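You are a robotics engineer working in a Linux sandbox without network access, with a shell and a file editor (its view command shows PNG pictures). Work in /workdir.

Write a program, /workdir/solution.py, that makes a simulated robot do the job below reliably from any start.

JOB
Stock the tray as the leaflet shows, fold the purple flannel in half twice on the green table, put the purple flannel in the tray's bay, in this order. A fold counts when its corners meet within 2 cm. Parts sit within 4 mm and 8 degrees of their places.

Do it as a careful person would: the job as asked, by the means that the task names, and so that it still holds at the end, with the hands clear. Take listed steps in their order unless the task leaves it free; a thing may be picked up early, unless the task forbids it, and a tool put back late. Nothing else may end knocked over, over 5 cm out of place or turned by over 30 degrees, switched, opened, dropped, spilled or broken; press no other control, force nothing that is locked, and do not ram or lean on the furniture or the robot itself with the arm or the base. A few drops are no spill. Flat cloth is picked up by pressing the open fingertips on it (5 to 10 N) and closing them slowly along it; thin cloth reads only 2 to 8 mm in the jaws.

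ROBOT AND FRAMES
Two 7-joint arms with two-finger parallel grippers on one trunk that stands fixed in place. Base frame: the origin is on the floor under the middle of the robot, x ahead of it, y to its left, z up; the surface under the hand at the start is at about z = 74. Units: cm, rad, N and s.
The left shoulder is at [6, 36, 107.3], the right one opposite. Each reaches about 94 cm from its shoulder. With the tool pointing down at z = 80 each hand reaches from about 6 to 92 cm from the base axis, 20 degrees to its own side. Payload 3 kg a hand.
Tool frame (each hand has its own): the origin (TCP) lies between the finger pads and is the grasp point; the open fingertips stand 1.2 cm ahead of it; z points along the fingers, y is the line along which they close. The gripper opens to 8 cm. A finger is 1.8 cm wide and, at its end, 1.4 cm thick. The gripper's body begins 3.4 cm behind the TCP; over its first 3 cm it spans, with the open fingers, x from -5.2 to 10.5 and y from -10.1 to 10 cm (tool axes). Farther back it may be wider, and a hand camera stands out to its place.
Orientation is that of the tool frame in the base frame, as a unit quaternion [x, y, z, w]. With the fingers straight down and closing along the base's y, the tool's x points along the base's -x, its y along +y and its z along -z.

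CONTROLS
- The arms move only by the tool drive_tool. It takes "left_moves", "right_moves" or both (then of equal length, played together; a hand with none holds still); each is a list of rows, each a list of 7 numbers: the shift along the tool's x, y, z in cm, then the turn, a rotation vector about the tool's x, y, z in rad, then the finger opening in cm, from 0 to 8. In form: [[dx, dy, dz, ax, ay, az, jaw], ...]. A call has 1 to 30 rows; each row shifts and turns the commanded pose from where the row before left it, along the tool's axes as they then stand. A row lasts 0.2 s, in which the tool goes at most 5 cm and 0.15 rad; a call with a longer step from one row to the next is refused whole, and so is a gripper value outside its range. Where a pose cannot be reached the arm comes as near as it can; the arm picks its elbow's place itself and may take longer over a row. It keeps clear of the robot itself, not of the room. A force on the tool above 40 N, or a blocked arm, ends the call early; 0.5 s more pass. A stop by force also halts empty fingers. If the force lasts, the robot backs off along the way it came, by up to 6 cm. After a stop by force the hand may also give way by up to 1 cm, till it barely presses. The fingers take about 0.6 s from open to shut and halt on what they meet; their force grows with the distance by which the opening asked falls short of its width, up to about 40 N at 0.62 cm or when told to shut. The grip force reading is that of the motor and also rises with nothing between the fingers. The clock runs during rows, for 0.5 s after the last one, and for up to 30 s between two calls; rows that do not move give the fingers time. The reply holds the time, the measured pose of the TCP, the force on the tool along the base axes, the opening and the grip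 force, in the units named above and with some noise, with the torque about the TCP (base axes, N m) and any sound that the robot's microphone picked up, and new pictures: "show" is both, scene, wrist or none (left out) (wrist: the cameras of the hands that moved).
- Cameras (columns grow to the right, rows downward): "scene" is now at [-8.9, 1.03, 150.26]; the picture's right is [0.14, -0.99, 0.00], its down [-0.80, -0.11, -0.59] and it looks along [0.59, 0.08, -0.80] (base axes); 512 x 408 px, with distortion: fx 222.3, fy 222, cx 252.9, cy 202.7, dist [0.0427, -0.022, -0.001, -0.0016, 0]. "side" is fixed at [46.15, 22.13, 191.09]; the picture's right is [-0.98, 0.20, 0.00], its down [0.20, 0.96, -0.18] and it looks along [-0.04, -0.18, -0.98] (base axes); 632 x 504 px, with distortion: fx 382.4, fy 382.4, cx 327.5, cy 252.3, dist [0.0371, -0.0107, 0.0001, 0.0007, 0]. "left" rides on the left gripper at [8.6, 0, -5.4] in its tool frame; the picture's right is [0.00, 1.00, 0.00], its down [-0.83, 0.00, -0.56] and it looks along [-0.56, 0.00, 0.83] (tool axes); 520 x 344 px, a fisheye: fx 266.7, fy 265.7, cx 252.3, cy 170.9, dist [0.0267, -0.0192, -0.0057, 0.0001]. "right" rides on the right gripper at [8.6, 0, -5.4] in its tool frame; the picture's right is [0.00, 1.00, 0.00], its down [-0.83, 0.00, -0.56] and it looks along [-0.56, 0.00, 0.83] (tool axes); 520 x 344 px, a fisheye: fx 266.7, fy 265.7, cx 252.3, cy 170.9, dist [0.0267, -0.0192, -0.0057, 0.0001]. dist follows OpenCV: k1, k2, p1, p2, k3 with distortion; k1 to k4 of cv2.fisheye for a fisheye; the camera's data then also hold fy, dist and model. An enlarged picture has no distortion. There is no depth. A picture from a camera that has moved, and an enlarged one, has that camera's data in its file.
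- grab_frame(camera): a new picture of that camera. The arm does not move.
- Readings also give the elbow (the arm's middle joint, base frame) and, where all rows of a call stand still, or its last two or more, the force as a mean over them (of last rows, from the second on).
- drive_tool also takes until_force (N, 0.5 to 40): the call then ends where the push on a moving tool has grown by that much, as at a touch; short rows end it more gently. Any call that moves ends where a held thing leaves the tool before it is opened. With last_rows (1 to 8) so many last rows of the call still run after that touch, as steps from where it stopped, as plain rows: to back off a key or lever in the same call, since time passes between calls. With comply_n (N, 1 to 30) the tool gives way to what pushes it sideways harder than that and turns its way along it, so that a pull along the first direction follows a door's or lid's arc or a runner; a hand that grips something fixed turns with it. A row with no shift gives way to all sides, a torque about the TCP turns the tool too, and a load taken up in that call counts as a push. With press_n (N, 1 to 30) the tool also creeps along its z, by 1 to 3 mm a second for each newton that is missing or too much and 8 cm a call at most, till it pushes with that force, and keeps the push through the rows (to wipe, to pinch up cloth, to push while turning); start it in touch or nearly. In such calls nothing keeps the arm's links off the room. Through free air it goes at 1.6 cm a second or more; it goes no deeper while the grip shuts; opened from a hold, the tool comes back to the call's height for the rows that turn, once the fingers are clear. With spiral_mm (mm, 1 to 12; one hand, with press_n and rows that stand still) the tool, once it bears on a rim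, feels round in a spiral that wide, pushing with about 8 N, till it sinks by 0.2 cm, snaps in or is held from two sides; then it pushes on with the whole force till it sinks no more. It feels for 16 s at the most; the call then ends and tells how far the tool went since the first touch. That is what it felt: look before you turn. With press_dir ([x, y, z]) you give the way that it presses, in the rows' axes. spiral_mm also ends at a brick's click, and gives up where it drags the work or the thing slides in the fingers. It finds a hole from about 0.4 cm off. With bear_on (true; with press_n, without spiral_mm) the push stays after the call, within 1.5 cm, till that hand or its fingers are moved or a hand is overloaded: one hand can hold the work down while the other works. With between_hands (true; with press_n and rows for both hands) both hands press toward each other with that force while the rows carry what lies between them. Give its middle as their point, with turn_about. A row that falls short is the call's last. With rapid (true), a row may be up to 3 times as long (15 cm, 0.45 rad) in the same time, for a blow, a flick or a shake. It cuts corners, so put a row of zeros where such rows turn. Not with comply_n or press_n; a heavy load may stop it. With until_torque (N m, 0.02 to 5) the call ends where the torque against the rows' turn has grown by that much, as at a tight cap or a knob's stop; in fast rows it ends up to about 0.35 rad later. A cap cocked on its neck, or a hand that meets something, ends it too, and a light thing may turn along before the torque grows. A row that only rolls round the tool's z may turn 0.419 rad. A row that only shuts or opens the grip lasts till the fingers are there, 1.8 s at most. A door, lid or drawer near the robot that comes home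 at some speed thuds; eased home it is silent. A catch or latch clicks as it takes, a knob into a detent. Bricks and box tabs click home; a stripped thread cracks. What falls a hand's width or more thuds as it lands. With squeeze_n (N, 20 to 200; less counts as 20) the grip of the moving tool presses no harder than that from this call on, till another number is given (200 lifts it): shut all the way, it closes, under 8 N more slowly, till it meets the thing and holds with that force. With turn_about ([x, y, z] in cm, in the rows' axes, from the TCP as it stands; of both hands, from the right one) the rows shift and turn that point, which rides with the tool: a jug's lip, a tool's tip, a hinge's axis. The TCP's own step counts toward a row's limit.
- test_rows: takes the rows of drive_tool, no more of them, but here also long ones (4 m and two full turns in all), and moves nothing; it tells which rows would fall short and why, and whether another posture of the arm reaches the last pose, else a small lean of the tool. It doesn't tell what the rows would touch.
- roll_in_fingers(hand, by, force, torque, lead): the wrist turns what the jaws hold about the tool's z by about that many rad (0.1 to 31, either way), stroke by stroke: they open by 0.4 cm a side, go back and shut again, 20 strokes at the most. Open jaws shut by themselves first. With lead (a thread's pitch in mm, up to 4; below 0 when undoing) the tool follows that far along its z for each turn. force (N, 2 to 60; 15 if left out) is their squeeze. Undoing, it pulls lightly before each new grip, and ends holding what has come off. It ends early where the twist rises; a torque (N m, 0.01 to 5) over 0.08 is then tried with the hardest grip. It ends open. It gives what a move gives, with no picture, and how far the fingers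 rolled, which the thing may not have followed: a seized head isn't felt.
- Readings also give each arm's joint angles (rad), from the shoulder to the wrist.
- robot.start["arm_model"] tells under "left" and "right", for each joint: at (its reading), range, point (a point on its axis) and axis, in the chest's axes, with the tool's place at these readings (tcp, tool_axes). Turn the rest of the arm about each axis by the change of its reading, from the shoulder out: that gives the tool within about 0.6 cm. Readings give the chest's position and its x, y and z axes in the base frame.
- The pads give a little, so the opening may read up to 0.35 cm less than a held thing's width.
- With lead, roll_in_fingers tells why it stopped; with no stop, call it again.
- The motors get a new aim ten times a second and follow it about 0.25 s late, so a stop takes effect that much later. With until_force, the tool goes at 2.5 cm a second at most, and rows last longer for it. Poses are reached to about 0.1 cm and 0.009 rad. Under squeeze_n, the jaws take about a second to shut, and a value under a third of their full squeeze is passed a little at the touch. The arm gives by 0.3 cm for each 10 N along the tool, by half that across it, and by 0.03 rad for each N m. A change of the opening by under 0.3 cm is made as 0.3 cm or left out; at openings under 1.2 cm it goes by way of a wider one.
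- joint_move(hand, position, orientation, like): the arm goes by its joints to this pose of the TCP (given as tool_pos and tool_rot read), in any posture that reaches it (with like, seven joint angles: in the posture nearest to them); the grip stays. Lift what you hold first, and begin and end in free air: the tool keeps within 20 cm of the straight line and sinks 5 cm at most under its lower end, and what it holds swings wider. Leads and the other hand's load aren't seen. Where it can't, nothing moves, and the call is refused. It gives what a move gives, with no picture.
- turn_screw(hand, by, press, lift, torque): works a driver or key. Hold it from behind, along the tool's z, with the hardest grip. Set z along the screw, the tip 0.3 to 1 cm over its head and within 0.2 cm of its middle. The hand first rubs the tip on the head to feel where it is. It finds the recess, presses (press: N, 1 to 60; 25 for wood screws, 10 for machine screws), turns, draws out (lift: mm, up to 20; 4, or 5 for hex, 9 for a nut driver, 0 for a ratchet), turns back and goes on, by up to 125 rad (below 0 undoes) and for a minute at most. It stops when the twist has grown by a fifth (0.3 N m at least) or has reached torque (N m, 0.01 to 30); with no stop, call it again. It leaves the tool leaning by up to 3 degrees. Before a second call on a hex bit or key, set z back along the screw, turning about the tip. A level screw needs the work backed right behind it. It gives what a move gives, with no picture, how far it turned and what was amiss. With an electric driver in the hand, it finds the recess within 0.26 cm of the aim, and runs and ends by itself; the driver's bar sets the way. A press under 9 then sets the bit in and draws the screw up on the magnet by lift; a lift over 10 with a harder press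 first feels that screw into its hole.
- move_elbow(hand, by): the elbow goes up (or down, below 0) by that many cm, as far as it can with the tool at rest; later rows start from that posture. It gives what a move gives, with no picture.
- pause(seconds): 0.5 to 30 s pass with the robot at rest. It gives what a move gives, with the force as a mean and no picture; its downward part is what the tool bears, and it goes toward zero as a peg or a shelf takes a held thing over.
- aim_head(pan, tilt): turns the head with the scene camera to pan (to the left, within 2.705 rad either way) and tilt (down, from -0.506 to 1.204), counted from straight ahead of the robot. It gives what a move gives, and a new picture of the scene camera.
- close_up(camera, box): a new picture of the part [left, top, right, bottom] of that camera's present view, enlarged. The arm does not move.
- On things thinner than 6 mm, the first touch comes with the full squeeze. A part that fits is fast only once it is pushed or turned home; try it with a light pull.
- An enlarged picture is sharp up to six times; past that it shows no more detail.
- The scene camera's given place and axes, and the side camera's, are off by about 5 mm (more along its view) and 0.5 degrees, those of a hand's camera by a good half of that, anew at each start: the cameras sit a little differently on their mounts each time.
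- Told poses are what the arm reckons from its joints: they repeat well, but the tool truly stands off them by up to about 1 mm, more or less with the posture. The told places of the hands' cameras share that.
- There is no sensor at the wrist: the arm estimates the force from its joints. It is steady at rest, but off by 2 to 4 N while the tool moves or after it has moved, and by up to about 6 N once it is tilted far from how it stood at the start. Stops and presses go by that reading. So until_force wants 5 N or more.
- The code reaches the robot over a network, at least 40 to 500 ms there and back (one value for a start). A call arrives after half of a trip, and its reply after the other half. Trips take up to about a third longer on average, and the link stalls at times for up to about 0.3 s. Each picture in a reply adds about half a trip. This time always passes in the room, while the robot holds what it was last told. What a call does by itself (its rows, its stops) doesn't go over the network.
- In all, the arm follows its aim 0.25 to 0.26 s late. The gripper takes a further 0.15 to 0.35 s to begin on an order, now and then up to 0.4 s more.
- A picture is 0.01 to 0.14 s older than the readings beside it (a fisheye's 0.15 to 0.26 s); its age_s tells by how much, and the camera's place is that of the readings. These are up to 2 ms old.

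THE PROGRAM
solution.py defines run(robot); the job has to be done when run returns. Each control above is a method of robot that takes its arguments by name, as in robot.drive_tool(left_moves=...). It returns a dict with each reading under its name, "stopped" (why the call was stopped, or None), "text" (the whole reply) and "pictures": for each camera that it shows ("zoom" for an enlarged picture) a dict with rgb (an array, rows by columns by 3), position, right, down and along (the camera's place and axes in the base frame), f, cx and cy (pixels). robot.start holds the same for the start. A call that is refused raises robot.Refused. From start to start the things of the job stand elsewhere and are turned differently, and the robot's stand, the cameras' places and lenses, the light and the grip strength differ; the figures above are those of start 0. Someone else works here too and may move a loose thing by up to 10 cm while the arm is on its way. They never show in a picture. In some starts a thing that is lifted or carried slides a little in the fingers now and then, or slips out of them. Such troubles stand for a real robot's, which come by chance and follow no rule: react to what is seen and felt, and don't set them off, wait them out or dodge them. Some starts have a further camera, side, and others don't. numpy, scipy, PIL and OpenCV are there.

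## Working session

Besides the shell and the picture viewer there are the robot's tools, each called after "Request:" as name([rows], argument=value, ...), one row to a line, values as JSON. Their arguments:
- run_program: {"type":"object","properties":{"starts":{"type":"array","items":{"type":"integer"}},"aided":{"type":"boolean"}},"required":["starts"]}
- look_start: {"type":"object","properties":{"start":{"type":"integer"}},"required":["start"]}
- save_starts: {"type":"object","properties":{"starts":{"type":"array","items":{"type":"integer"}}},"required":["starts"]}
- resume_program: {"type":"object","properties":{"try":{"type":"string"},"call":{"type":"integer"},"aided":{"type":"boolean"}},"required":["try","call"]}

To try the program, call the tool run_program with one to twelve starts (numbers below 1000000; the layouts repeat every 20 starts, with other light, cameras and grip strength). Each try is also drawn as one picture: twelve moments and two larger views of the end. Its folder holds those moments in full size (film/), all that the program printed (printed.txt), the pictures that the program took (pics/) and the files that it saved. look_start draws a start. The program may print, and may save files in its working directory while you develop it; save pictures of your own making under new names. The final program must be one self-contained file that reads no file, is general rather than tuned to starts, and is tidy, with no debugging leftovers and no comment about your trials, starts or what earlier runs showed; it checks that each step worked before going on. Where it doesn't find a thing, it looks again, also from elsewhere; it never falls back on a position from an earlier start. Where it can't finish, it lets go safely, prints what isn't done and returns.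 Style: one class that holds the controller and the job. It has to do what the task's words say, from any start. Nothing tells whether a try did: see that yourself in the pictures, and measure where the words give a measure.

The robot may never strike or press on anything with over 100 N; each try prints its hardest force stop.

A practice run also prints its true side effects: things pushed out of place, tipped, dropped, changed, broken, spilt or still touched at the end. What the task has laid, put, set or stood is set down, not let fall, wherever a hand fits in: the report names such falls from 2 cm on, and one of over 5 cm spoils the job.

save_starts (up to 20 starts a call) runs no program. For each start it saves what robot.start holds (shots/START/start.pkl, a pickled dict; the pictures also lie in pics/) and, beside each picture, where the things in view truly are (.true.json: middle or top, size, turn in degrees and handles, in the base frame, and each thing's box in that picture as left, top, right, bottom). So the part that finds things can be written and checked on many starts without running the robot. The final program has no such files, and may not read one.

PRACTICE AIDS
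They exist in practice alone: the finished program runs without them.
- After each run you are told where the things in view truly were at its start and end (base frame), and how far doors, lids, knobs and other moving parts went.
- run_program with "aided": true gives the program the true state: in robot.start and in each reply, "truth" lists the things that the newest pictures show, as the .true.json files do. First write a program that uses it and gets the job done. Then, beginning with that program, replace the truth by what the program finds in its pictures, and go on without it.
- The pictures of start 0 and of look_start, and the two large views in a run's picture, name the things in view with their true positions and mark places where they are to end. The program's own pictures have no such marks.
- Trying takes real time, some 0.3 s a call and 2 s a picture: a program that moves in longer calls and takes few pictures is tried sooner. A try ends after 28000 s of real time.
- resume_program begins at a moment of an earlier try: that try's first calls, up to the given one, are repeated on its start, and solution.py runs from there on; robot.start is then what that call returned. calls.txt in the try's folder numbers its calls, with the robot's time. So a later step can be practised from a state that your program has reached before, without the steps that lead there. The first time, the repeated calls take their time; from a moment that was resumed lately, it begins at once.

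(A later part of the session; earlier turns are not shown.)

```bash
cd /workdir; for r in runs/042_* runs/043_*; do echo == $r; grep -E "@|STROKE|pinch 4|est " $r/log.txt | cut -c1-150; done 2>&1 | head -230
```

```text
== runs/042_start142
    pinch 4 1.26 4.6 z2.11
  @shut   G1.30 [6.4,-43.4,0.3] [[-0.6,-0.6,0.1],[0.6,-0.5,0.6],[0.5,0.1,1.7]]
  @down   G2.67 [7.0,-15.9,1.2] [[-0.5,1.4,0.2],[0.7,1.8,0.6],[0.6,2.6,1.3]]
  @out    G2.67 [7.0,-15.9,1.2] [[-0.5,1.4,0.2],[0.7,1.8,0.6],[0.6,2.6,1.4]]
  @mid    G2.67 [7.0,-15.9,1.2] [[-0.5,1.4,0.2],[0.7,1.8,0.6],[0.6,2.6,1.4]]
  @in     G2.67 [7.0,-15.9,1.2] [[-0.5,1.4,0.2],[0.7,1.8,0.6],[0.6,2.6,1.4]]
STROKE h1.2 inset3.5 [-1.1, -2.9]
  @out    G1.02 [7.0,-16.0,0.9] [[-1.0,0.2,0.5],[-0.1,-0.2,1.0],[-0.3,0.1,1.6]]
  @mid    G1.02 [7.0,-16.0,0.9] [[-1.0,0.2,0.5],[-0.1,-0.2,1.0],[-0.3,0.1,1.6]]
  @in     G1.02 [7.0,-16.0,0.9] [[-1.0,0.2,0.5],[-0.1,-0.2,1.0],[-0.3,0.1,1.6]]
STROKE h1.6 inset5.5 [0.0, 2.0]
  @out    G1.73 [7.0,-16.0,0.9] [[-0.9,0.9,0.5],[-0.1,1.1,0.9],[-0.3,1.7,1.7]]
  @mid    G1.73 [7.0,-16.0,0.9] [[-0.9,0.9,0.5],[-0.1,1.1,0.9],[-0.3,1.7,1.7]]
  @in     G1.73 [7.0,-16.0,0.9] [[-0.9,0.9,0.5],[-0.1,1.1,0.9],[-0.3,1.7,1.7]]
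STROKE h1.6 inset5.5 [0.3, -1.9]
  @out    G0.89 [7.0,-16.0,0.9] [[-0.7,0.0,0.5],[0.1,-0.4,1.0],[0.0,0.3,1.7]]
  @mid    G0.89 [7.0,-16.0,0.9] [[-0.7,0.0,0.5],[0.1,-0.4,1.0],[0.0,0.3,1.7]]
  @in     G0.89 [7.0,-16.0,0.9] [[-0.7,0.0,0.5],[0.1,-0.4,1.0],[0.0,0.3,1.7]]
STROKE h1.2 inset3.5 [1.5, -2.0]
  @out    G1.84 [7.1,-16.1,0.9] [[-0.4,-0.5,0.3],[1.0,-1.1,1.5],[1.3,-1.2,2.1]]
  @mid    G1.84 [7.1,-16.1,0.9] [[-0.4,-0.5,0.3],[1.0,-1.1,1.5],[1.3,-1.2,2.1]]
  @in     G1.84 [7.1,-16.1,0.9] [[-0.4,-0.5,0.3],[1.0,-1.1,1.5],[1.3,-1.2,2.1]]
STROKE h1.2 inset5.5 [-2.1, 1.5]
  @out    G0.91 [6.8,-15.9,0.9] [[-0.5,-0.3,0.5],[0.1,-0.9,1.0],[0.1,-0.3,1.6]]
  @mid    G0.91 [6.8,-15.9,0.9] [[-0.5,-0.3,0.5],[0.1,-0.9,1.0],[0.1,-0.3,1.6]]
  @in     G0.91 [6.8,-15.9,0.9] [[-0.5,-0.3,0.5],[0.1,-0.9,1.0],[0.1,-0.3,1.6]]
STROKE h1.6 inset3.5 [0.0, -3.0]
  @out    G2.00 [6.8,-16.0,0.9] [[-0.6,-0.6,0.2],[-0.0,-1.3,1.1],[0.1,-2.0,2.4]]
  @mid    G2.00 [6.8,-16.0,0.9] [[-0.6,-0.6,0.2],[-0.0,-1.3,1.1],[0.1,-2.0,2.4]]
  @in     G2.00 [6.8,-16.0,0.9] [[-0.6,-0.6,0.2],[-0.0,-1.3,1.1],[0.1,-2.0,2.4]]
STROKE h1.6 inset3.5 [-0.3, 2.9]
  @out    G1.04 [6.9,-15.8,0.9] [[-0.7,0.0,0.5],[0.2,-0.3,1.0],[0.3,-0.3,2.0]]
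  @mid    G1.04 [6.9,-15.8,0.9] [[-0.7,0.0,0.5],[0.2,-0.3,1.0],[0.3,-0.3,2.0]]
  @in     G1.04 [6.9,-15.8,0.9] [[-0.7,0.0,0.5],[0.2,-0.3,1.0],[0.3,-0.3,2.0]]
STROKE h1.2 inset5.5 [0.0, 3.0]
  @out    G2.06 [6.9,-15.7,1.3] [[-0.4,2.0,0.1],[0.8,1.8,0.5],[0.8,1.9,1.6]]
  @mid    G2.06 [6.9,-15.7,1.3] [[-0.4,2.0,0.1],[0.8,1.8,0.5],[0.8,1.9,1.6]]
  @in     G2.06 [6.9,-15.7,1.3] [[-0.4,2.0,0.1],[0.8,1.8,0.5],[0.8,1.9,1.6]]
STROKE h1.6 inset3.5 [-0.9, -2.6]
  @out    G1.93 [6.9,-15.8,1.1] [[-0.5,1.4,0.3],[0.2,-0.4,0.5],[0.2,-0.1,1.6]]
  @mid    G1.93 [6.9,-15.8,1.1] [[-0.5,1.4,0.3],[0.2,-0.4,0.5],[0.2,-0.1,1.6]]
  @in     G1.93 [6.9,-15.8,1.1] [[-0.5,1.4,0.3],[0.2,-0.4,0.5],[0.2,-0.1,1.6]]
STROKE h1.6 inset3.5 [0.0, 2.0]
  @out    G2.91 [6.9,-15.7,1.4] [[-0.2,2.9,0.0],[0.6,1.2,0.1],[0.5,1.4,1.3]]
  @mid    G2.91 [6.9,-15.7,1.4] [[-0.2,2.9,0.0],[0.6,1.2,0.1],[0.5,1.4,1.3]]
  @in     G2.91 [6.9,-15.7,1.4] [[-0.2,2.9,0.0],[0.6,1.2,0.1],[0.5,1.4,1.3]]
STROKE h1.2 inset3.5 [-0.3, -2.1]
  @out    G3.26 [6.9,-15.9,0.9] [[-0.3,2.7,0.5],[0.3,-0.5,0.5],[0.3,-0.3,1.4]]
  @mid    G3.26 [6.9,-15.9,0.9] [[-0.3,2.7,0.5],[0.3,-0.5,0.5],[0.3,-0.3,1.4]]
  @in     G3.26 [6.9,-15.9,0.9] [[-0.3,2.7,0.5],[0.3,-0.5,0.5],[0.3,-0.3,1.4]]
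STROKE h1.6 inset5.5 [0.0, 2.0]
  @out    G3.61 [6.9,-15.9,1.0] [[-0.3,3.6,0.4],[0.6,0.8,0.4],[0.3,1.1,1.4]]
  @mid    G3.61 [6.9,-15.9,1.0] [[-0.3,3.6,0.4],[0.6,0.8,0.4],[0.3,1.1,1.4]]
  @in     G3.61 [6.9,-15.9,1.0] [[-0.3,3.6,0.4],[0.6,0.8,0.4],[0.3,1.1,1.4]]
STROKE h1.6 inset5.5 [-0.6, -1.6]
  @out    G3.54 [6.9,-15.9,0.9] [[-0.4,3.0,0.5],[0.1,-0.5,0.5],[-0.2,-0.3,1.5]]
  @mid    G3.54 [6.9,-15.9,0.9] [[-0.4,3.0,0.5],[0.1,-0.5,0.5],[-0.2,-0.3,1.5]]
  @in     G3.54 [6.9,-15.9,0.9] [[-0.4,3.0,0.5],[0.1,-0.5,0.5],[-0.2,-0.3,1.5]]
STROKE h1.6 inset5.5 [0.0, -3.0]
  @out    G2.22 [6.9,-15.9,1.2] [[-0.4,0.8,0.4],[-0.1,-1.4,-0.3],[-0.4,-1.3,0.4]]
  @mid    G2.22 [6.9,-15.9,1.2] [[-0.4,0.8,0.4],[-0.1,-1.4,-0.3],[-0.4,-1.3,0.4]]
  @in     G2.22 [6.9,-15.9,1.2] [[-0.4,0.8,0.4],[-0.1,-1.4,-0.3],[-0.4,-1.3,0.4]]
STROKE h1.2 inset5.5 [-0.3, 2.6]
== runs/042_start143
== runs/042_start144
    pinch 4 1.0 5.0 z2.14
  @shut   G2.12 [5.8,-44.4,0.5] [[-1.0,-0.5,0.3],[0.0,0.1,0.6],[0.5,1.0,1.5]]
  @down   G2.97 [6.2,-16.2,1.4] [[-1.1,0.2,0.2],[0.0,1.3,0.2],[0.9,2.4,1.0]]
  @out    G2.97 [6.2,-16.2,1.4] [[-1.1,0.2,0.2],[0.0,1.3,0.2],[0.9,2.4,1.0]]
  @mid    G2.97 [6.2,-16.2,1.4] [[-1.1,0.2,0.2],[0.0,1.3,0.2],[0.9,2.4,1.0]]
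  @in     G2.97 [6.2,-16.2,1.4] [[-1.1,0.2,0.2],[0.0,1.3,0.2],[0.9,2.4,1.0]]
STROKE h1.6 inset3.5 [-1.7, -3.1]
  @out    G1.40 [6.2,-16.3,1.3] [[-1.4,0.0,0.1],[-0.6,0.0,0.6],[-0.3,0.2,1.3]]
  @mid    G1.40 [6.2,-16.3,1.3] [[-1.4,0.0,0.1],[-0.6,0.0,0.6],[-0.3,0.2,1.3]]
  @in     G1.40 [6.2,-16.3,1.3] [[-1.4,0.0,0.1],[-0.6,0.0,0.6],[-0.3,0.2,1.3]]
STROKE h1.2 inset3.5 [0.0, -3.0]
  @out    G2.15 [6.2,-16.4,1.4] [[-1.5,-0.9,-0.2],[-1.0,-1.9,2.2],[-0.6,-1.7,2.8]]
  @mid    G2.15 [6.2,-16.4,1.4] [[-1.5,-0.9,-0.2],[-1.0,-1.9,2.2],[-0.6,-1.7,2.8]]
  @in     G2.15 [6.2,-16.4,1.4] [[-1.5,-0.9,-0.2],[-1.0,-1.9,2.2],[-0.6,-1.7,2.8]]
STROKE h1.6 inset5.5 [0.9, 2.1]
  @out    G1.87 [6.2,-16.4,1.3] [[-1.3,-0.8,0.2],[-0.2,-0.9,0.7],[0.5,-0.3,1.5]]
  @mid    G1.87 [6.2,-16.4,1.3] [[-1.3,-0.8,0.2],[-0.2,-0.9,0.7],[0.5,-0.3,1.5]]
  @in     G1.87 [6.2,-16.4,1.3] [[-1.3,-0.8,0.2],[-0.2,-0.9,0.7],[0.5,-0.3,1.5]]
STROKE h1.6 inset3.5 [-1.5, -2.0]
  @out    G2.02 [6.2,-16.4,1.4] [[-1.6,-0.9,-0.2],[-1.1,-1.7,2.2],[-0.8,-1.6,2.8]]
  @mid    G2.02 [6.2,-16.4,1.4] [[-1.6,-0.9,-0.2],[-1.1,-1.7,2.2],[-0.8,-1.6,2.8]]
  @in     G2.02 [6.2,-16.4,1.4] [[-1.6,-0.9,-0.2],[-1.1,-1.7,2.2],[-0.8,-1.6,2.8]]
STROKE h1.6 inset5.5 [1.2, 2.1]
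  @out    G2.12 [6.2,-16.4,1.3] [[-1.6,-0.9,-0.1],[-0.4,-0.9,1.3],[0.4,-0.2,1.8]]
  @mid    G2.12 [6.2,-16.4,1.3] [[-1.6,-0.9,-0.1],[-0.4,-0.9,1.3],[0.4,-0.2,1.8]]
  @in     G2.12 [6.2,-16.4,1.3] [[-1.6,-0.9,-0.1],[-0.4,-0.9,1.3],[0.4,-0.2,1.8]]
STROKE h1.6 inset3.5 [-1.5, 2.0]
  @out    G1.81 [6.1,-16.3,1.6] [[-1.8,-0.2,0.0],[-0.6,0.0,0.5],[-0.2,0.3,1.1]]
  @mid    G1.81 [6.1,-16.3,1.6] [[-1.8,-0.2,0.0],[-0.6,0.0,0.5],[-0.2,0.3,1.1]]
  @in     G1.81 [6.1,-16.3,1.6] [[-1.8,-0.2,0.0],[-0.6,0.0,0.5],[-0.2,0.3,1.1]]
STROKE h1.6 inset3.5 [0.0, -3.0]
  @out    G2.28 [6.2,-16.4,1.5] [[-2.1,-0.9,-0.4],[-0.8,-1.0,0.3],[-0.1,-1.3,1.6]]
  @mid    G2.28 [6.2,-16.4,1.5] [[-2.1,-0.9,-0.4],[-0.8,-1.0,0.3],[-0.1,-1.3,1.6]]
  @in     G2.28 [6.2,-16.4,1.5] [[-2.1,-0.9,-0.4],[-0.8,-1.0,0.3],[-0.1,-1.3,1.6]]
STROKE h1.6 inset5.5 [0.0, 3.0]
  @out    G2.83 [6.2,-16.3,1.6] [[-2.0,-0.7,-0.2],[-0.6,0.2,0.3],[0.0,1.3,1.2]]
  @mid    G2.83 [6.2,-16.3,1.6] [[-2.0,-0.7,-0.2],[-0.6,0.2,0.3],[0.0,1.3,1.2]]
  @in     G2.83 [6.2,-16.3,1.6] [[-2.0,-0.7,-0.2],[-0.6,0.2,0.3],[0.0,1.3,1.2]]
STROKE h1.6 inset5.5 [-0.7, -1.4]
  @out    G2.06 [6.1,-16.4,1.6] [[-1.9,-0.8,-0.2],[-0.6,-0.1,0.4],[-0.4,0.2,1.2]]
  @mid    G2.06 [6.1,-16.4,1.6] [[-1.9,-0.8,-0.2],[-0.6,-0.1,0.4],[-0.4,0.2,1.2]]
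  @in     G2.06 [6.1,-16.4,1.6] [[-1.9,-0.8,-0.2],[-0.6,-0.1,0.4],[-0.4,0.2,1.2]]
STROKE h1.2 inset5.5 [1.5, 3.0]
  @out    G3.61 [6.2,-16.3,1.5] [[-1.4,0.1,0.1],[0.3,1.4,0.4],[1.1,2.7,1.2]]
  @mid    G3.61 [6.2,-16.3,1.5] [[-1.4,0.1,0.1],[0.3,1.4,0.4],[1.1,2.7,1.2]]
  @in     G3.61 [6.2,-16.3,1.5] [[-1.4,0.1,0.1],[0.3,1.4,0.4],[1.1,2.7,1.2]]
STROKE h1.2 inset5.5 [-2.2, -3.1]
  @out    G1.71 [6.2,-16.4,1.5] [[-1.7,-0.2,0.1],[-0.8,-0.1,0.6],[-0.7,0.3,1.4]]
  @mid    G1.71 [6.2,-16.4,1.5] [[-1.7,-0.2,0.1],[-0.8,-0.1,0.6],[-0.7,0.3,1.4]]
  @in     G1.71 [6.2,-16.4,1.5] [[-1.7,-0.2,0.1],[-0.8,-0.1,0.6],[-0.7,0.3,1.4]]
STROKE h1.6 inset3.5 [1.1, 0.4]
  @out    G2.10 [6.2,-16.4,1.4] [[-1.6,-0.2,0.2],[-0.1,0.1,0.6],[0.3,0.7,1.4]]
  @mid    G2.10 [6.2,-16.4,1.4] [[-1.6,-0.2,0.2],[-0.1,0.1,0.6],[0.3,0.7,1.4]]
  @in     G2.10 [6.2,-16.4,1.4] [[-1.6,-0.2,0.2],[-0.1,0.1,0.6],[0.3,0.7,1.4]]
STROKE h1.2 inset3.5 [1.5, -3.0]
  @out    G2.90 [6.3,-16.5,1.3] [[-1.4,-0.8,0.2],[0.4,-0.8,1.2],[1.5,-0.8,1.7]]
  @mid    G2.90 [6.3,-16.5,1.3] [[-1.4,-0.8,0.2],[0.4,-0.8,1.2],[1.5,-0.8,1.7]]
  @in     G2.90 [6.3,-16.5,1.3] [[-1.4,-0.8,0.2],[0.4,-0.8,1.2],[1.5,-0.8,1.7]]
STROKE h1.6 inset5.5 [-2.4, 1.2]
  @out    G1.66 [6.3,-16.6,1.3] [[-1.5,-0.7,0.1],[-0.1,-0.7,1.2],[-0.2,-0.1,1.6]]
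  @mid    G1.66 [6.3,-16.6,1.3] [[-1.5,-0.7,0.1],[-0.1,-0.7,1.2],[-0.2,-0.1,1.6]]
  @in     G1.66 [6.3,-16.6,1.3] [[-1.5,-0.7,0.1],[-0.1,-0.7,1.2],[-0.2,-0.1,1.6]]
STROKE h1.2 inset3.5 [1.5, -2.0]
  @out    G3.03 [6.3,-16.6,1.3] [[-1.7,-0.7,0.0],[0.7,-1.5,2.3],[1.3,-1.1,2.9]]
  @mid    G3.03 [6.3,-16.6,1.3] [[-1.7,-0.7,0.0],[0.7,-1.5,2.3],[1.3,-1.1,2.9]]
  @in     G3.03 [6.3,-16.6,1.3] [[-1.7,-0.7,0.0],[0.7,-1.5,2.3],[1.3,-1.1,2.9]]
STROKE h1.2 inset3.5 [-2.1, 1.5]
  @out    G3.10 [5.0,-15.7,0.9] [[-2.1,-0.8,0.2],[0.4,-1.7,0.7],[0.9,-1.6,1.2]]
  @mid    G3.10 [5.0,-15.7,0.9] [[-2.1,-0.8,0.2],[0.4,-1.7,0.7],[0.9,-1.6,1.2]]
  @in     G3.10 [5.0,-15.7,0.9] [[-2.1,-0.8,0.2],[0.4,-1.7,0.7],[0.9,-1.6,1.2]]
STROKE h1.2 inset3.5 [-1.5, 1.5]
  @out    G3.74 [3.7,-14.8,0.9] [[-2.0,-1.1,0.1],[0.4,-2.4,0.0],[1.6,-2.1,0.0]]
  @mid    G3.74 [3.7,-14.8,0.9] [[-2.0,-1.1,0.1],[0.4,-2.4,0.0],[1.6,-2.1,0.0]]
  @in     G3.74 [3.7,-14.8,0.9] [[-2.0,-1.1,0.1],[0.4,-2.4,0.0],[1.6,-2.1,0.0]]
STROKE h1.2 inset5.5 [0.0, -2.0]
  @out    G6.39 [3.8,-14.8,1.4] [[-2.6,-1.0,-0.5],[2.1,-2.6,-0.5],[3.5,-2.9,1.8]]
  @mid    G6.39 [3.8,-14.8,1.4] [[-2.6,-1.0,-0.5],[2.1,-2.6,-0.5],[3.5,-2.9,1.8]]
  @in     G6.39 [3.8,-14.8,1.4] [[-2.6,-1.0,-0.5],[2.1,-2.6,-0.5],[3.5,-2.9,1.8]]
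STROKE h1.6 inset3.5 [-2.2, 3.1]
== runs/042_start145
    pinch 4 1.1 8.7 z2.19
  @shut   G1.66 [9.0,-41.6,0.3] [[-0.4,-0.9,0.2],[-0.4,-1.1,1.6],[-1.4,-0.9,2.6]]
  @down   G2.15 [7.8,-14.5,1.1] [[-0.2,0.8,0.5],[0.0,1.9,1.6],[-1.0,1.9,2.4]]
  @out    G2.06 [7.8,-14.5,1.1] [[-0.2,0.8,0.5],[0.0,1.9,1.6],[-1.0,1.8,2.3]]
  @mid    G2.06 [7.8,-14.5,1.1] [[-0.2,0.8,0.5],[0.0,1.9,1.6],[-1.0,1.8,2.3]]
  @in     G2.06 [7.8,-14.5,1.1] [[-0.2,0.8,0.5],[0.0,1.9,1.6],[-1.0,1.8,2.3]]
STROKE h1.6 inset5.5 [1.2, -2.4]
  @out    G1.00 [7.8,-14.5,0.9] [[0.4,-0.5,0.5],[0.8,-0.3,1.6],[-0.2,-0.3,2.9]]
  @mid    G1.00 [7.8,-14.5,0.9] [[0.4,-0.5,0.5],[0.8,-0.3,1.6],[-0.2,-0.3,2.9]]
  @in     G1.00 [7.8,-14.5,0.9] [[0.4,-0.5,0.5],[0.8,-0.3,1.6],[-0.2,-0.3,2.9]]
STROKE h1.2 inset5.5 [0.0, 3.0]
  @out    G2.01 [7.8,-14.4,1.0] [[0.3,0.1,0.5],[0.7,0.9,1.6],[-0.2,2.0,2.3]]
  @mid    G2.01 [7.8,-14.4,1.0] [[0.3,0.1,0.5],[0.7,0.9,1.6],[-0.2,2.0,2.3]]
  @in     G2.01 [7.8,-14.4,1.0] [[0.3,0.1,0.5],[0.7,0.9,1.6],[-0.2,2.0,2.3]]
STROKE h1.2 inset5.5 [0.6, -2.6]
  @out    G1.00 [7.9,-14.5,0.9] [[0.4,-0.4,0.5],[1.0,0.1,1.7],[0.3,0.2,2.9]]
  @mid    G1.00 [7.9,-14.5,0.9] [[0.4,-0.4,0.5],[1.0,0.1,1.7],[0.3,0.2,2.9]]
  @in     G1.00 [7.9,-14.5,0.9] [[0.4,-0.4,0.5],[1.0,0.1,1.7],[0.3,0.2,2.9]]
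STROKE h1.2 inset5.5 [1.5, -2.0]
  @out    G2.39 [7.9,-14.6,0.9] [[1.2,-1.4,0.0],[2.0,-1.3,1.2],[1.5,-1.1,2.9]]
  @mid    G2.39 [7.9,-14.6,0.9] [[1.2,-1.4,0.0],[2.0,-1.3,1.2],[1.5,-1.1,2.9]]
  @in     G2.39 [7.9,-14.6,0.9] [[1.2,-1.4,0.0],[2.0,-1.3,1.2],[1.5,-1.1,2.9]]
STROKE h1.2 inset5.5 [-2.3, 1.7]
  @out    G1.80 [7.8,-14.5,0.9] [[0.4,-1.1,0.4],[1.1,-0.7,1.5],[-0.4,0.3,2.4]]
  @mid    G1.80 [7.8,-14.5,0.9] [[0.4,-1.1,0.4],[1.1,-0.7,1.5],[-0.4,0.3,2.4]]
  @in     G1.80 [7.8,-14.5,0.9] [[0.4,-1.1,0.4],[1.1,-0.7,1.5],[-0.4,0.3,2.4]]
STROKE h1.2 inset5.5 [1.5, -2.0]
  @out    G2.33 [7.9,-14.6,0.9] [[0.9,-1.8,0.0],[1.7,-1.6,1.1],[1.0,-1.5,2.7]]
  @mid    G2.33 [7.9,-14.6,0.9] [[0.9,-1.8,0.0],[1.7,-1.6,1.1],[1.0,-1.5,2.7]]
== runs/042_start146
    pinch 4 1.25 5.4 z2.09
  @shut   G1.39 [8.0,-42.8,0.3] [[0.2,-0.6,0.5],[-0.2,-1.0,1.4],[-1.1,-0.1,2.3]]
  @down   G2.65 [7.1,-15.7,1.3] [[0.5,1.9,-0.2],[0.3,1.5,0.9],[-0.5,2.6,1.9]]
  @out    G2.65 [7.1,-15.7,1.3] [[0.5,1.9,-0.2],[0.3,1.5,0.9],[-0.5,2.6,1.9]]
  @mid    G2.65 [7.1,-15.7,1.3] [[0.5,1.9,-0.2],[0.3,1.5,0.9],[-0.5,2.6,1.9]]
  @in     G2.65 [7.1,-15.7,1.3] [[0.5,1.9,-0.2],[0.3,1.5,0.9],[-0.5,2.6,1.9]]
STROKE h1.6 inset5.5 [0.0, -3.1]
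  @out    G2.04 [7.1,-15.8,1.3] [[0.4,2.0,-0.3],[0.2,-0.0,0.8],[-0.5,0.4,1.8]]
  @mid    G2.04 [7.1,-15.8,1.3] [[0.4,2.0,-0.3],[0.2,-0.0,0.8],[-0.5,0.4,1.8]]
  @in     G2.04 [7.1,-15.8,1.3] [[0.4,2.0,-0.3],[0.2,-0.0,0.8],[-0.5,0.4,1.8]]
STROKE h1.2 inset3.5 [1.5, 2.0]
  @out    G3.94 [7.2,-15.7,1.4] [[1.8,3.5,-0.5],[1.5,1.7,0.3],[0.9,2.2,1.6]]
  @mid    G3.94 [7.2,-15.7,1.4] [[1.8,3.5,-0.5],[1.5,1.7,0.3],[0.9,2.2,1.6]]
  @in     G3.94 [7.2,-15.7,1.4] [[1.8,3.5,-0.5],[1.5,1.7,0.3],[0.9,2.2,1.6]]
STROKE h1.2 inset3.5 [-1.7, -3.1]
  @out    G3.72 [7.2,-15.8,1.1] [[1.4,2.9,-0.2],[0.6,-0.4,0.7],[-0.5,-0.3,1.5]]
  @mid    G3.72 [7.2,-15.8,1.1] [[1.4,2.9,-0.2],[0.6,-0.4,0.7],[-0.5,-0.3,1.5]]
  @in     G3.72 [7.2,-15.8,1.1] [[1.4,2.9,-0.2],[0.6,-0.4,0.7],[-0.5,-0.3,1.5]]
STROKE h1.2 inset3.5 [0.8, 0.8]
  @out    G3.85 [7.3,-15.8,1.0] [[1.8,3.4,-0.1],[1.1,0.2,0.6],[0.1,0.3,1.7]]
  @mid    G3.85 [7.3,-15.8,1.0] [[1.8,3.4,-0.1],[1.1,0.2,0.6],[0.1,0.3,1.7]]
  @in     G3.85 [7.3,-15.8,1.0] [[1.8,3.4,-0.1],[1.1,0.2,0.6],[0.1,0.3,1.7]]
STROKE h1.2 inset5.5 [0.0, -2.0]
  @out    G3.58 [7.3,-15.9,0.9] [[1.7,2.3,0.0],[1.1,-1.0,0.5],[0.1,-0.9,1.6]]
  @mid    G3.58 [7.3,-15.9,0.9] [[1.7,2.3,0.0],[1.1,-1.0,0.5],[0.1,-0.9,1.6]]
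  @in     G3.58 [7.3,-15.9,0.9] [[1.7,2.3,0.0],[1.1,-1.0,0.5],[0.1,-0.9,1.6]]
STROKE h1.6 inset3.5 [0.3, 1.4]
  @out    G3.86 [7.3,-15.9,0.9] [[2.0,3.3,0.0],[1.4,-0.1,0.6],[0.5,0.3,1.7]]
  @mid    G3.86 [7.3,-15.9,0.9] [[2.0,3.3,0.0],[1.4,-0.1,0.6],[0.5,0.3,1.7]]
  @in     G3.86 [7.3,-15.9,0.9] [[2.0,3.3,0.0],[1.4,-0.1,0.6],[0.5,0.3,1.7]]
STROKE h1.2 inset3.5 [-0.8, -0.8]
  @out    G4.07 [7.3,-15.9,1.0] [[1.9,3.2,-0.1],[1.2,-0.4,0.6],[-0.0,-0.4,1.6]]
  @mid    G4.07 [7.3,-15.9,1.0] [[1.9,3.2,-0.1],[1.2,-0.4,0.6],[-0.0,-0.4,1.6]]
  @in     G4.07 [7.3,-15.9,1.0] [[1.9,3.2,-0.1],[1.2,-0.4,0.6],[-0.0,-0.4,1.6]]
STROKE h1.2 inset5.5 [0.0, 2.0]
  @out    G4.79 [7.3,-15.9,1.1] [[1.9,4.4,-0.2],[1.3,1.0,0.5],[0.2,1.4,1.7]]
  @mid    G4.79 [7.3,-15.9,1.1] [[1.9,4.4,-0.2],[1.3,1.0,0.5],[0.2,1.4,1.7]]
  @in     G4.79 [7.3,-15.9,1.1] [[1.9,4.4,-0.2],[1.3,1.0,0.5],[0.2,1.4,1.7]]
STROKE h1.2 inset5.5 [-0.6, -2.1]
  @out    G4.57 [7.3,-15.9,1.0] [[1.7,3.6,-0.1],[0.9,-0.4,0.7],[-0.5,-0.4,1.7]]
  @mid    G4.57 [7.3,-15.9,1.0] [[1.7,3.6,-0.1],[0.9,-0.4,0.7],[-0.5,-0.4,1.7]]
  @in     G4.57 [7.3,-15.9,1.0] [[1.7,3.6,-0.1],[0.9,-0.4,0.7],[-0.5,-0.4,1.7]]
STROKE h1.2 inset3.5 [0.4, 1.1]
  @out    G4.92 [7.3,-15.9,1.0] [[2.0,4.5,-0.1],[1.2,0.4,0.6],[-0.1,0.6,1.7]]
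  @mid    G4.92 [7.3,-15.9,1.0] [[2.0,4.5,-0.1],[1.2,0.4,0.6],[-0.1,0.6,1.7]]
  @in     G4.92 [7.3,-15.9,1.0] [[2.0,4.5,-0.1],[1.2,0.4,0.6],[-0.1,0.6,1.7]]
STROKE h1.2 inset5.5 [-1.5, 2.0]
  @out    G5.07 [7.2,-15.8,1.2] [[1.3,4.9,-0.3],[0.5,1.2,0.4],[-0.9,1.9,1.5]]
  @mid    G5.07 [7.2,-15.8,1.2] [[1.3,4.9,-0.3],[0.5,1.2,0.4],[-0.9,1.9,1.5]]
  @in     G5.07 [7.2,-15.8,1.2] [[1.3,4.9,-0.3],[0.5,1.2,0.4],[-0.9,1.9,1.5]]
STROKE h1.6 inset5.5 [0.0, -2.4]
  @out    G5.23 [7.2,-15.8,1.1] [[1.3,4.9,-0.2],[0.6,0.7,0.6],[-1.0,0.2,1.6]]
  @mid    G5.23 [7.2,-15.8,1.1] [[1.3,4.9,-0.2],[0.6,0.7,0.6],[-1.0,0.2,1.6]]
  @in     G5.23 [7.2,-15.8,1.1] [[1.3,4.9,-0.2],[0.6,0.7,0.6],[-1.0,0.2,1.6]]
```

```bash
cd /workdir; for s in 166 168 169 171 172 173 182 184; do echo == $s; grep -E "^(yellow|black|pink|green|tumbler|dish|soap|END|state)|STOP|plan|down|check|LOST|Error" runs/044_start$s/log.txt | cut -c1-130 | head -34; done 2>&1 | head -200
```

```text
== 166
green t 36.1
  plan cost 1.5 pitch 0 yaw 2 place yaw 30
  plan cost 1.8 pitch 0 yaw -150 place yaw 30
  plan cost 1.7 pitch 0 yaw -123 place yaw 30
  down (0, 0) above -0.09 [-2.1, -0.3, 2.9]
  check [0.1  0.05 0.  ] turn 3.4 doubt 4
dish t 86.5
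  plan cost 1.2 pitch 0 yaw -112 spot [60.5  24.89 74.6 ] tilt 0
  plan cost 1.0 pitch 0 yaw -112 spot [60.5  24.89 74.6 ] tilt 0
  down (0, 0) above 0.03 [-0.6, 2.9, 0.1]
  check [  4.89 -15.27   0.  ] turn -89.7 doubt 0
dish t 116.1
  plan cost 1.0 pitch 0 yaw 0 spot [60.5  24.89 74.6 ] tilt 0
  plan cost 1.0 pitch 0 yaw 1 spot [60.5  24.89 74.6 ] tilt 0
  down (0, 0) above 0.08 [-3.2, 0.2, 1.2]
  check [  4.92 -15.34   0.  ] turn 89.9 doubt 0
dish t 139.0
  plan cost 1.2 pitch 0 yaw -0 spot [60.5  24.88 74.6 ] tilt 0
  plan cost 1.0 pitch 0 yaw -0 spot [60.5  24.88 74.6 ] tilt 0
  down (0, 0) above 0.02 [0.2, 1.1, 0.7]
  check [  4.92 -15.35   0.  ] turn 89.8 doubt 0
dish t 165.4
  plan cost 1.2 pitch 0 yaw -0 spot [60.5  24.88 74.6 ] tilt 0
  plan cost 1.0 pitch 0 yaw -0 spot [60.5  24.88 74.6 ] tilt 0
  STOP stopped in row 4 (left hand): the held thing left the tool; the commanded pose is now the measured one
  LOST 0.0
  check [  5.13 -18.43   0.  ] turn -88.9 doubt 0
dish t 186.4
  plan cost 1.1 pitch 0 yaw 1 spot [60.48 24.9  74.6 ] tilt 0
  plan cost 0.9 pitch 0 yaw 1 spot [60.48 24.9  74.6 ] tilt 0
  down (0, 0) above 0.03 [-1.1, 1.2, 2.6]
  check [  4.95 -15.23   0.  ] turn -89.7 doubt 0
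dish t 213.0
  plan cost 1.1 pitch 0 yaw 1 spot [60.48 24.87 74.6 ] tilt 0
== 168
yellow t 31.8
  plan cost 1.9 pitch 0 yaw -73 place yaw -30
  plan cost 2.5 pitch 0 yaw 51 place yaw -50
  plan cost 2.1 pitch 0 yaw 49 place yaw -30
  down (0, 0) above 1.69 [0.7, 0.1, -0.9]
  down (-0.13, 0) above 1.83 [1.2, 0.5, 1.9]
  down (0.13, 0) above 0.27 [0.1, -0.1, 0.6]
  check [-0.01  0.    0.  ] turn -0.7 doubt 4
dish t 82.0
  plan cost 0.9 pitch 0 yaw -90 spot [60.57 10.   74.6 ] tilt 0
  plan cost 0.7 pitch 0 yaw -90 spot [60.57 10.   74.6 ] tilt 0
  down (0, 0) above -0.07 [0.8, -1.2, 1.2]
  check [  4.88 -15.3    0.  ] turn 60.0 doubt 0
dish t 105.5
  plan cost 0.8 pitch 0 yaw -29 spot [60.57 10.   74.6 ] tilt 0
  plan cost 0.8 pitch 0 yaw -29 spot [60.57 10.   74.6 ] tilt 0
  STOP stopped in row 3 (left hand): the held thing left the tool; the commanded pose is now the measured one
  LOST 0.0
  check [  4.49 -16.21   0.  ] turn 59.7 doubt 0
dish t 120.1
  plan cost 1.0 pitch 0 yaw -30 spot [60.49  9.94 74.6 ] tilt 0
  plan cost 0.8 pitch 0 yaw -30 spot [60.49  9.94 74.6 ] tilt 0
  down (0, 0) above 0.05 [1.6, 0.8, 1.5]
  check [  4.96 -15.26   0.  ] turn 59.5 doubt 0
dish t 142.9
  plan cost 1.0 pitch 0 yaw -30 spot [60.46  9.95 74.6 ] tilt 0
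  plan cost 0.8 pitch 0 yaw -29 spot [60.46  9.95 74.6 ] tilt 0
  down (0, 0) above -0.05 [2.0, -0.2, 0.1]
  check [  4.95 -15.19   0.  ] turn 60.2 doubt 0
dish t 165.0
  plan cost 1.0 pitch 0 yaw -29 spot [60.51  9.94 74.6 ] tilt 0
  plan cost 0.8 pitch 0 yaw -29 spot [60.51  9.94 74.6 ] tilt 0
  down (0, 0) above -0.04 [1.8, -0.6, -0.6]
  check [  4.94 -15.26   0.  ] turn 59.7 doubt 0
== 169
dish t 32.1
  plan cost 1.7 pitch -24 yaw -74 spot [65.45 14.86 74.6 ] tilt 0
  plan cost 1.5 pitch -24 yaw -74 spot [65.45 14.86 74.6 ] tilt 0
  down (0, 0) above -0.05 [0.2, 0.0, 1.0]
  check [  4.99 -15.21   0.  ] turn 59.8 doubt 0
dish t 65.9
  plan cost 1.1 pitch 0 yaw -30 spot [65.45 14.86 74.6 ] tilt 0
  plan cost 0.9 pitch 0 yaw -30 spot [65.45 14.86 74.6 ] tilt 0
  down (0, 0) above -0.02 [0.7, 0.8, 0.4]
  check [  4.93 -15.3    0.  ] turn 59.9 doubt 0
dish t 84.4
  plan cost 1.1 pitch 0 yaw -30 spot [65.42 14.86 74.6 ] tilt 0
  plan cost 0.9 pitch 0 yaw -30 spot [65.42 14.86 74.6 ] tilt 0
  down (0, 0) above 0.03 [0.5, 1.4, 2.1]
  check [  4.92 -15.31   0.  ] turn 59.4 doubt 0
dish t 105.7
  plan cost 1.1 pitch 0 yaw -30 spot [65.44 14.83 74.6 ] tilt 0
  plan cost 0.9 pitch 0 yaw -30 spot [65.44 14.83 74.6 ] tilt 0
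  down (0, 0) above 0.04 [-0.3, 0.4, 1.2]
  check [  5.03 -15.23   0.  ] turn 59.3 doubt 0
dish t 126.7
  plan cost 1.1 pitch 0 yaw -30 spot [65.43 14.86 74.6 ] tilt 0
  plan cost 0.9 pitch 0 yaw -30 spot [65.43 14.86 74.6 ] tilt 0
  down (0, 0) above 0.01 [0.4, -0.6, 0.4]
  check [  4.95 -15.25   0.  ] turn 59.4 doubt 0
dish t 147.9
  plan cost 1.1 pitch 0 yaw -30 spot [65.46 14.84 74.6 ] tilt 0
  plan cost 0.9 pitch 0 yaw -30 spot [65.46 14.84 74.6 ] tilt 0
  down (0, 0) above -0.00 [0.0, 0.8, 1.6]
  check [  4.96 -15.27   0.  ] turn 59.1 doubt 0
dish t 168.7
  plan cost 1.1 pitch 0 yaw -31 spot [65.41 14.82 74.6 ] tilt 0
  plan cost 0.9 pitch 0 yaw -31 spot [65.41 14.82 74.6 ] tilt 0
  down (0, 0) above 0.01 [0.2, 0.1, 0.0]
== 171
tumbler t 41.5
  plan cost 1.1 pitch 0 yaw -0 place yaw -0
  down (0, 0) above 0.13 [0.4, -0.2, 2.8]
  check [-0.04 -0.03  0.  ] turn 0.0 doubt 0
dish t 82.0
  plan cost 5.5 pitch -24 yaw -113 place yaw 90
  down (0, 0) above 0.23 [1.4, -1.9, 2.4]
  check [-0.03 -0.01  0.  ] turn 0.3 doubt 0
soap t 112.6
  plan cost 2.2 pitch 0 yaw -101 place yaw -0
soap t 128.3
  plan cost 2.0 pitch 0 yaw -101 place yaw -0
  plan cost 1.9 pitch 0 yaw -90 place yaw -0
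  down (0, 0) above 0.86 [-0.1, 2.3, 3.1]
  slide [-0.3  -0.45] down 0.08 [-0.2, -0.5, 5.6]
  slide [-0.05 -0.25] down 0.04 [-0.3, 1.1, 6.0]
  check [0.05 0.1  0.  ] turn 0.6 doubt 0
state 0 t 248.2 area 333 [23.99 18.6 ] fill 0.75 beyond 52.8 [ -2.   -61.31] -7
state 0 t 282.8 area 488 [21.23 32.3 ] fill 0.71 beyond 76.8 [ -7.05 -77.3 ] -2
state 0 t 314.9 area 496 [27.06 22.65] fill 0.81 beyond 43.4 [ -8.71 -49.24] 42
state 0 t 374.7 area 556 [25.15 25.89] fill 0.85 beyond 31.4 [  1.69 -33.65] -14
state 0 t 405.5 area 566 [26.39 25.04] fill 0.86 beyond 77.7 [-12.41 -77.52] -43
state 0 t 436.4 area 575 [27.66 24.96] fill 0.83 beyond 42.3 [ -5.26 -41.02] 44
state 0 t 469.4 area 595 [24.2  29.18] fill 0.84 beyond 79.8 [ -6.09 -78.89] 40
state 0 t 504.1 area 419 [22.46 28.75] fill 0.65 beyond 36.6 [ -9.33 -39.38] 21
state 0 t 559.6 area 652 [23.48 30.87] fill 0.90 beyond 34.9 [ -0.11 -35.3 ] -10
state 0 t 588.6 area 647 [22.81 31.14] fill 0.91 beyond 78.2 [ -6.97 -77.63] 44
state 0 t 618.0 area 647 [22.97 31.01] fill 0.91 beyond 41.3 [-10.29 -41.08] 29
state 0 t 670.7 area 668 [24.37 30.76] fill 0.89 beyond 37.3 [ -1.23 -37.57] -8
state 0 t 701.1 area 662 [30.75 23.93] fill 0.90 beyond 79.1 [  1.1  -79.21] 27
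END late 729.8
== 172
black t 89.2
  plan cost 1.7 pitch 0 yaw -76 place yaw -29
  plan cost 1.8 pitch 0 yaw -147 place yaw 31
  down (0, 0) above 1.67 [-1.7, 0.9, -1.4]
  down (-0.13, 0) above 1.70 [-0.6, -1.3, -0.5]
  down (0.13, 0) above 0.21 [0.0, 0.8, -0.1]
  check [ 0.09 -0.02  0.  ] turn 4.5 doubt 4
dish t 144.9
  plan cost 1.1 pitch 0 yaw -150 spot [60.67  9.98 74.6 ] tilt 0
  plan cost 0.9 pitch 0 yaw -149 spot [60.67  9.98 74.6 ] tilt 0
  down (0, 0) above -0.02 [0.4, 0.4, 1.9]
  check [  4.95 -15.31   0.  ] turn 59.9 doubt 0
dish t 212.9
  plan cost 0.8 pitch 0 yaw -30 spot [60.67  9.98 74.6 ] tilt 0
  plan cost 0.8 pitch 0 yaw -30 spot [60.67  9.98 74.6 ] tilt 0
  down (0, 0) above 0.10 [-0.1, 0.0, 0.7]
  check [  4.97 -15.24   0.  ] turn 59.4 doubt 0
dish t 235.7
  plan cost 1.0 pitch 0 yaw -30 spot [60.6   9.94 74.6 ] tilt 0
  plan cost 0.8 pitch 0 yaw -30 spot [60.6   9.94 74.6 ] tilt 0
  down (0, 0) above 0.04 [0.4, -1.0, 0.6]
  check [  4.98 -15.29   0.  ] turn 59.3 doubt 0
dish t 262.9
  plan cost 1.0 pitch 0 yaw -30 spot [60.59  9.92 74.6 ] tilt 0
  plan cost 0.8 pitch 0 yaw -30 spot [60.59  9.92 74.6 ] tilt 0
  down (0, 0) above 0.03 [0.2, -0.1, 0.7]
  check [  5.01 -15.24   0.  ] turn 59.3 doubt 0
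dish t 289.3
  plan cost 1.0 pitch 0 yaw -30 spot [60.58  9.94 74.6 ] tilt 0
  plan cost 0.8 pitch 0 yaw -30 spot [60.58  9.94 74.6 ] tilt 0
  down (0, 0) above 0.03 [0.6, 0.6, 0.9]
  check [  5.03 -15.2    0.  ] turn 59.2 doubt 0
dish t 315.8
  plan cost 1.0 pitch 0 yaw -30 spot [60.57  9.93 74.6 ] tilt 0
== 173
dish t 31.2
  plan cost 1.5 pitch -24 yaw -88 spot [50.54 14.92 74.6 ] tilt 0
  plan cost 1.3 pitch -24 yaw -88 spot [50.54 14.92 74.6 ] tilt 0
  down (0, 0) above -0.03 [-2.0, 0.5, 1.6]
  check [  4.91 -15.32   0.  ] turn 59.6 doubt 0
dish t 66.6
  plan cost 1.0 pitch 0 yaw -30 spot [50.54 14.92 74.6 ] tilt 0
  plan cost 0.8 pitch 0 yaw -30 spot [50.54 14.92 74.6 ] tilt 0
  down (0, 0) above 0.03 [-2.0, -0.6, 1.6]
  check [  4.97 -15.29   0.  ] turn 60.4 doubt 0
dish t 86.1
  plan cost 1.0 pitch 0 yaw -29 spot [50.5  14.93 74.6 ] tilt 0
  plan cost 0.8 pitch 0 yaw -30 spot [50.5  14.93 74.6 ] tilt 0
  down (0, 0) above 0.12 [0.5, -0.2, 0.9]
  check [  4.93 -15.25   0.  ] turn 59.5 doubt 0
dish t 108.2
  plan cost 1.0 pitch 0 yaw -30 spot [50.48 14.94 74.6 ] tilt 0
  plan cost 0.8 pitch 0 yaw -30 spot [50.48 14.94 74.6 ] tilt 0
  down (0, 0) above -0.00 [0.0, -1.3, 0.5]
  check [  4.92 -15.23   0.  ] turn 59.9 doubt 0
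dish t 130.4
  plan cost 1.0 pitch 0 yaw -30 spot [50.49 14.94 74.6 ] tilt 0
  plan cost 0.9 pitch 0 yaw -30 spot [50.49 14.94 74.6 ] tilt 0
  down (0, 0) above -0.02 [-0.8, 0.3, 2.7]
  check [  4.87 -15.24   0.  ] turn 60.1 doubt 0
dish t 152.0
  plan cost 1.0 pitch 0 yaw -30 spot [50.52 14.93 74.6 ] tilt 0
```

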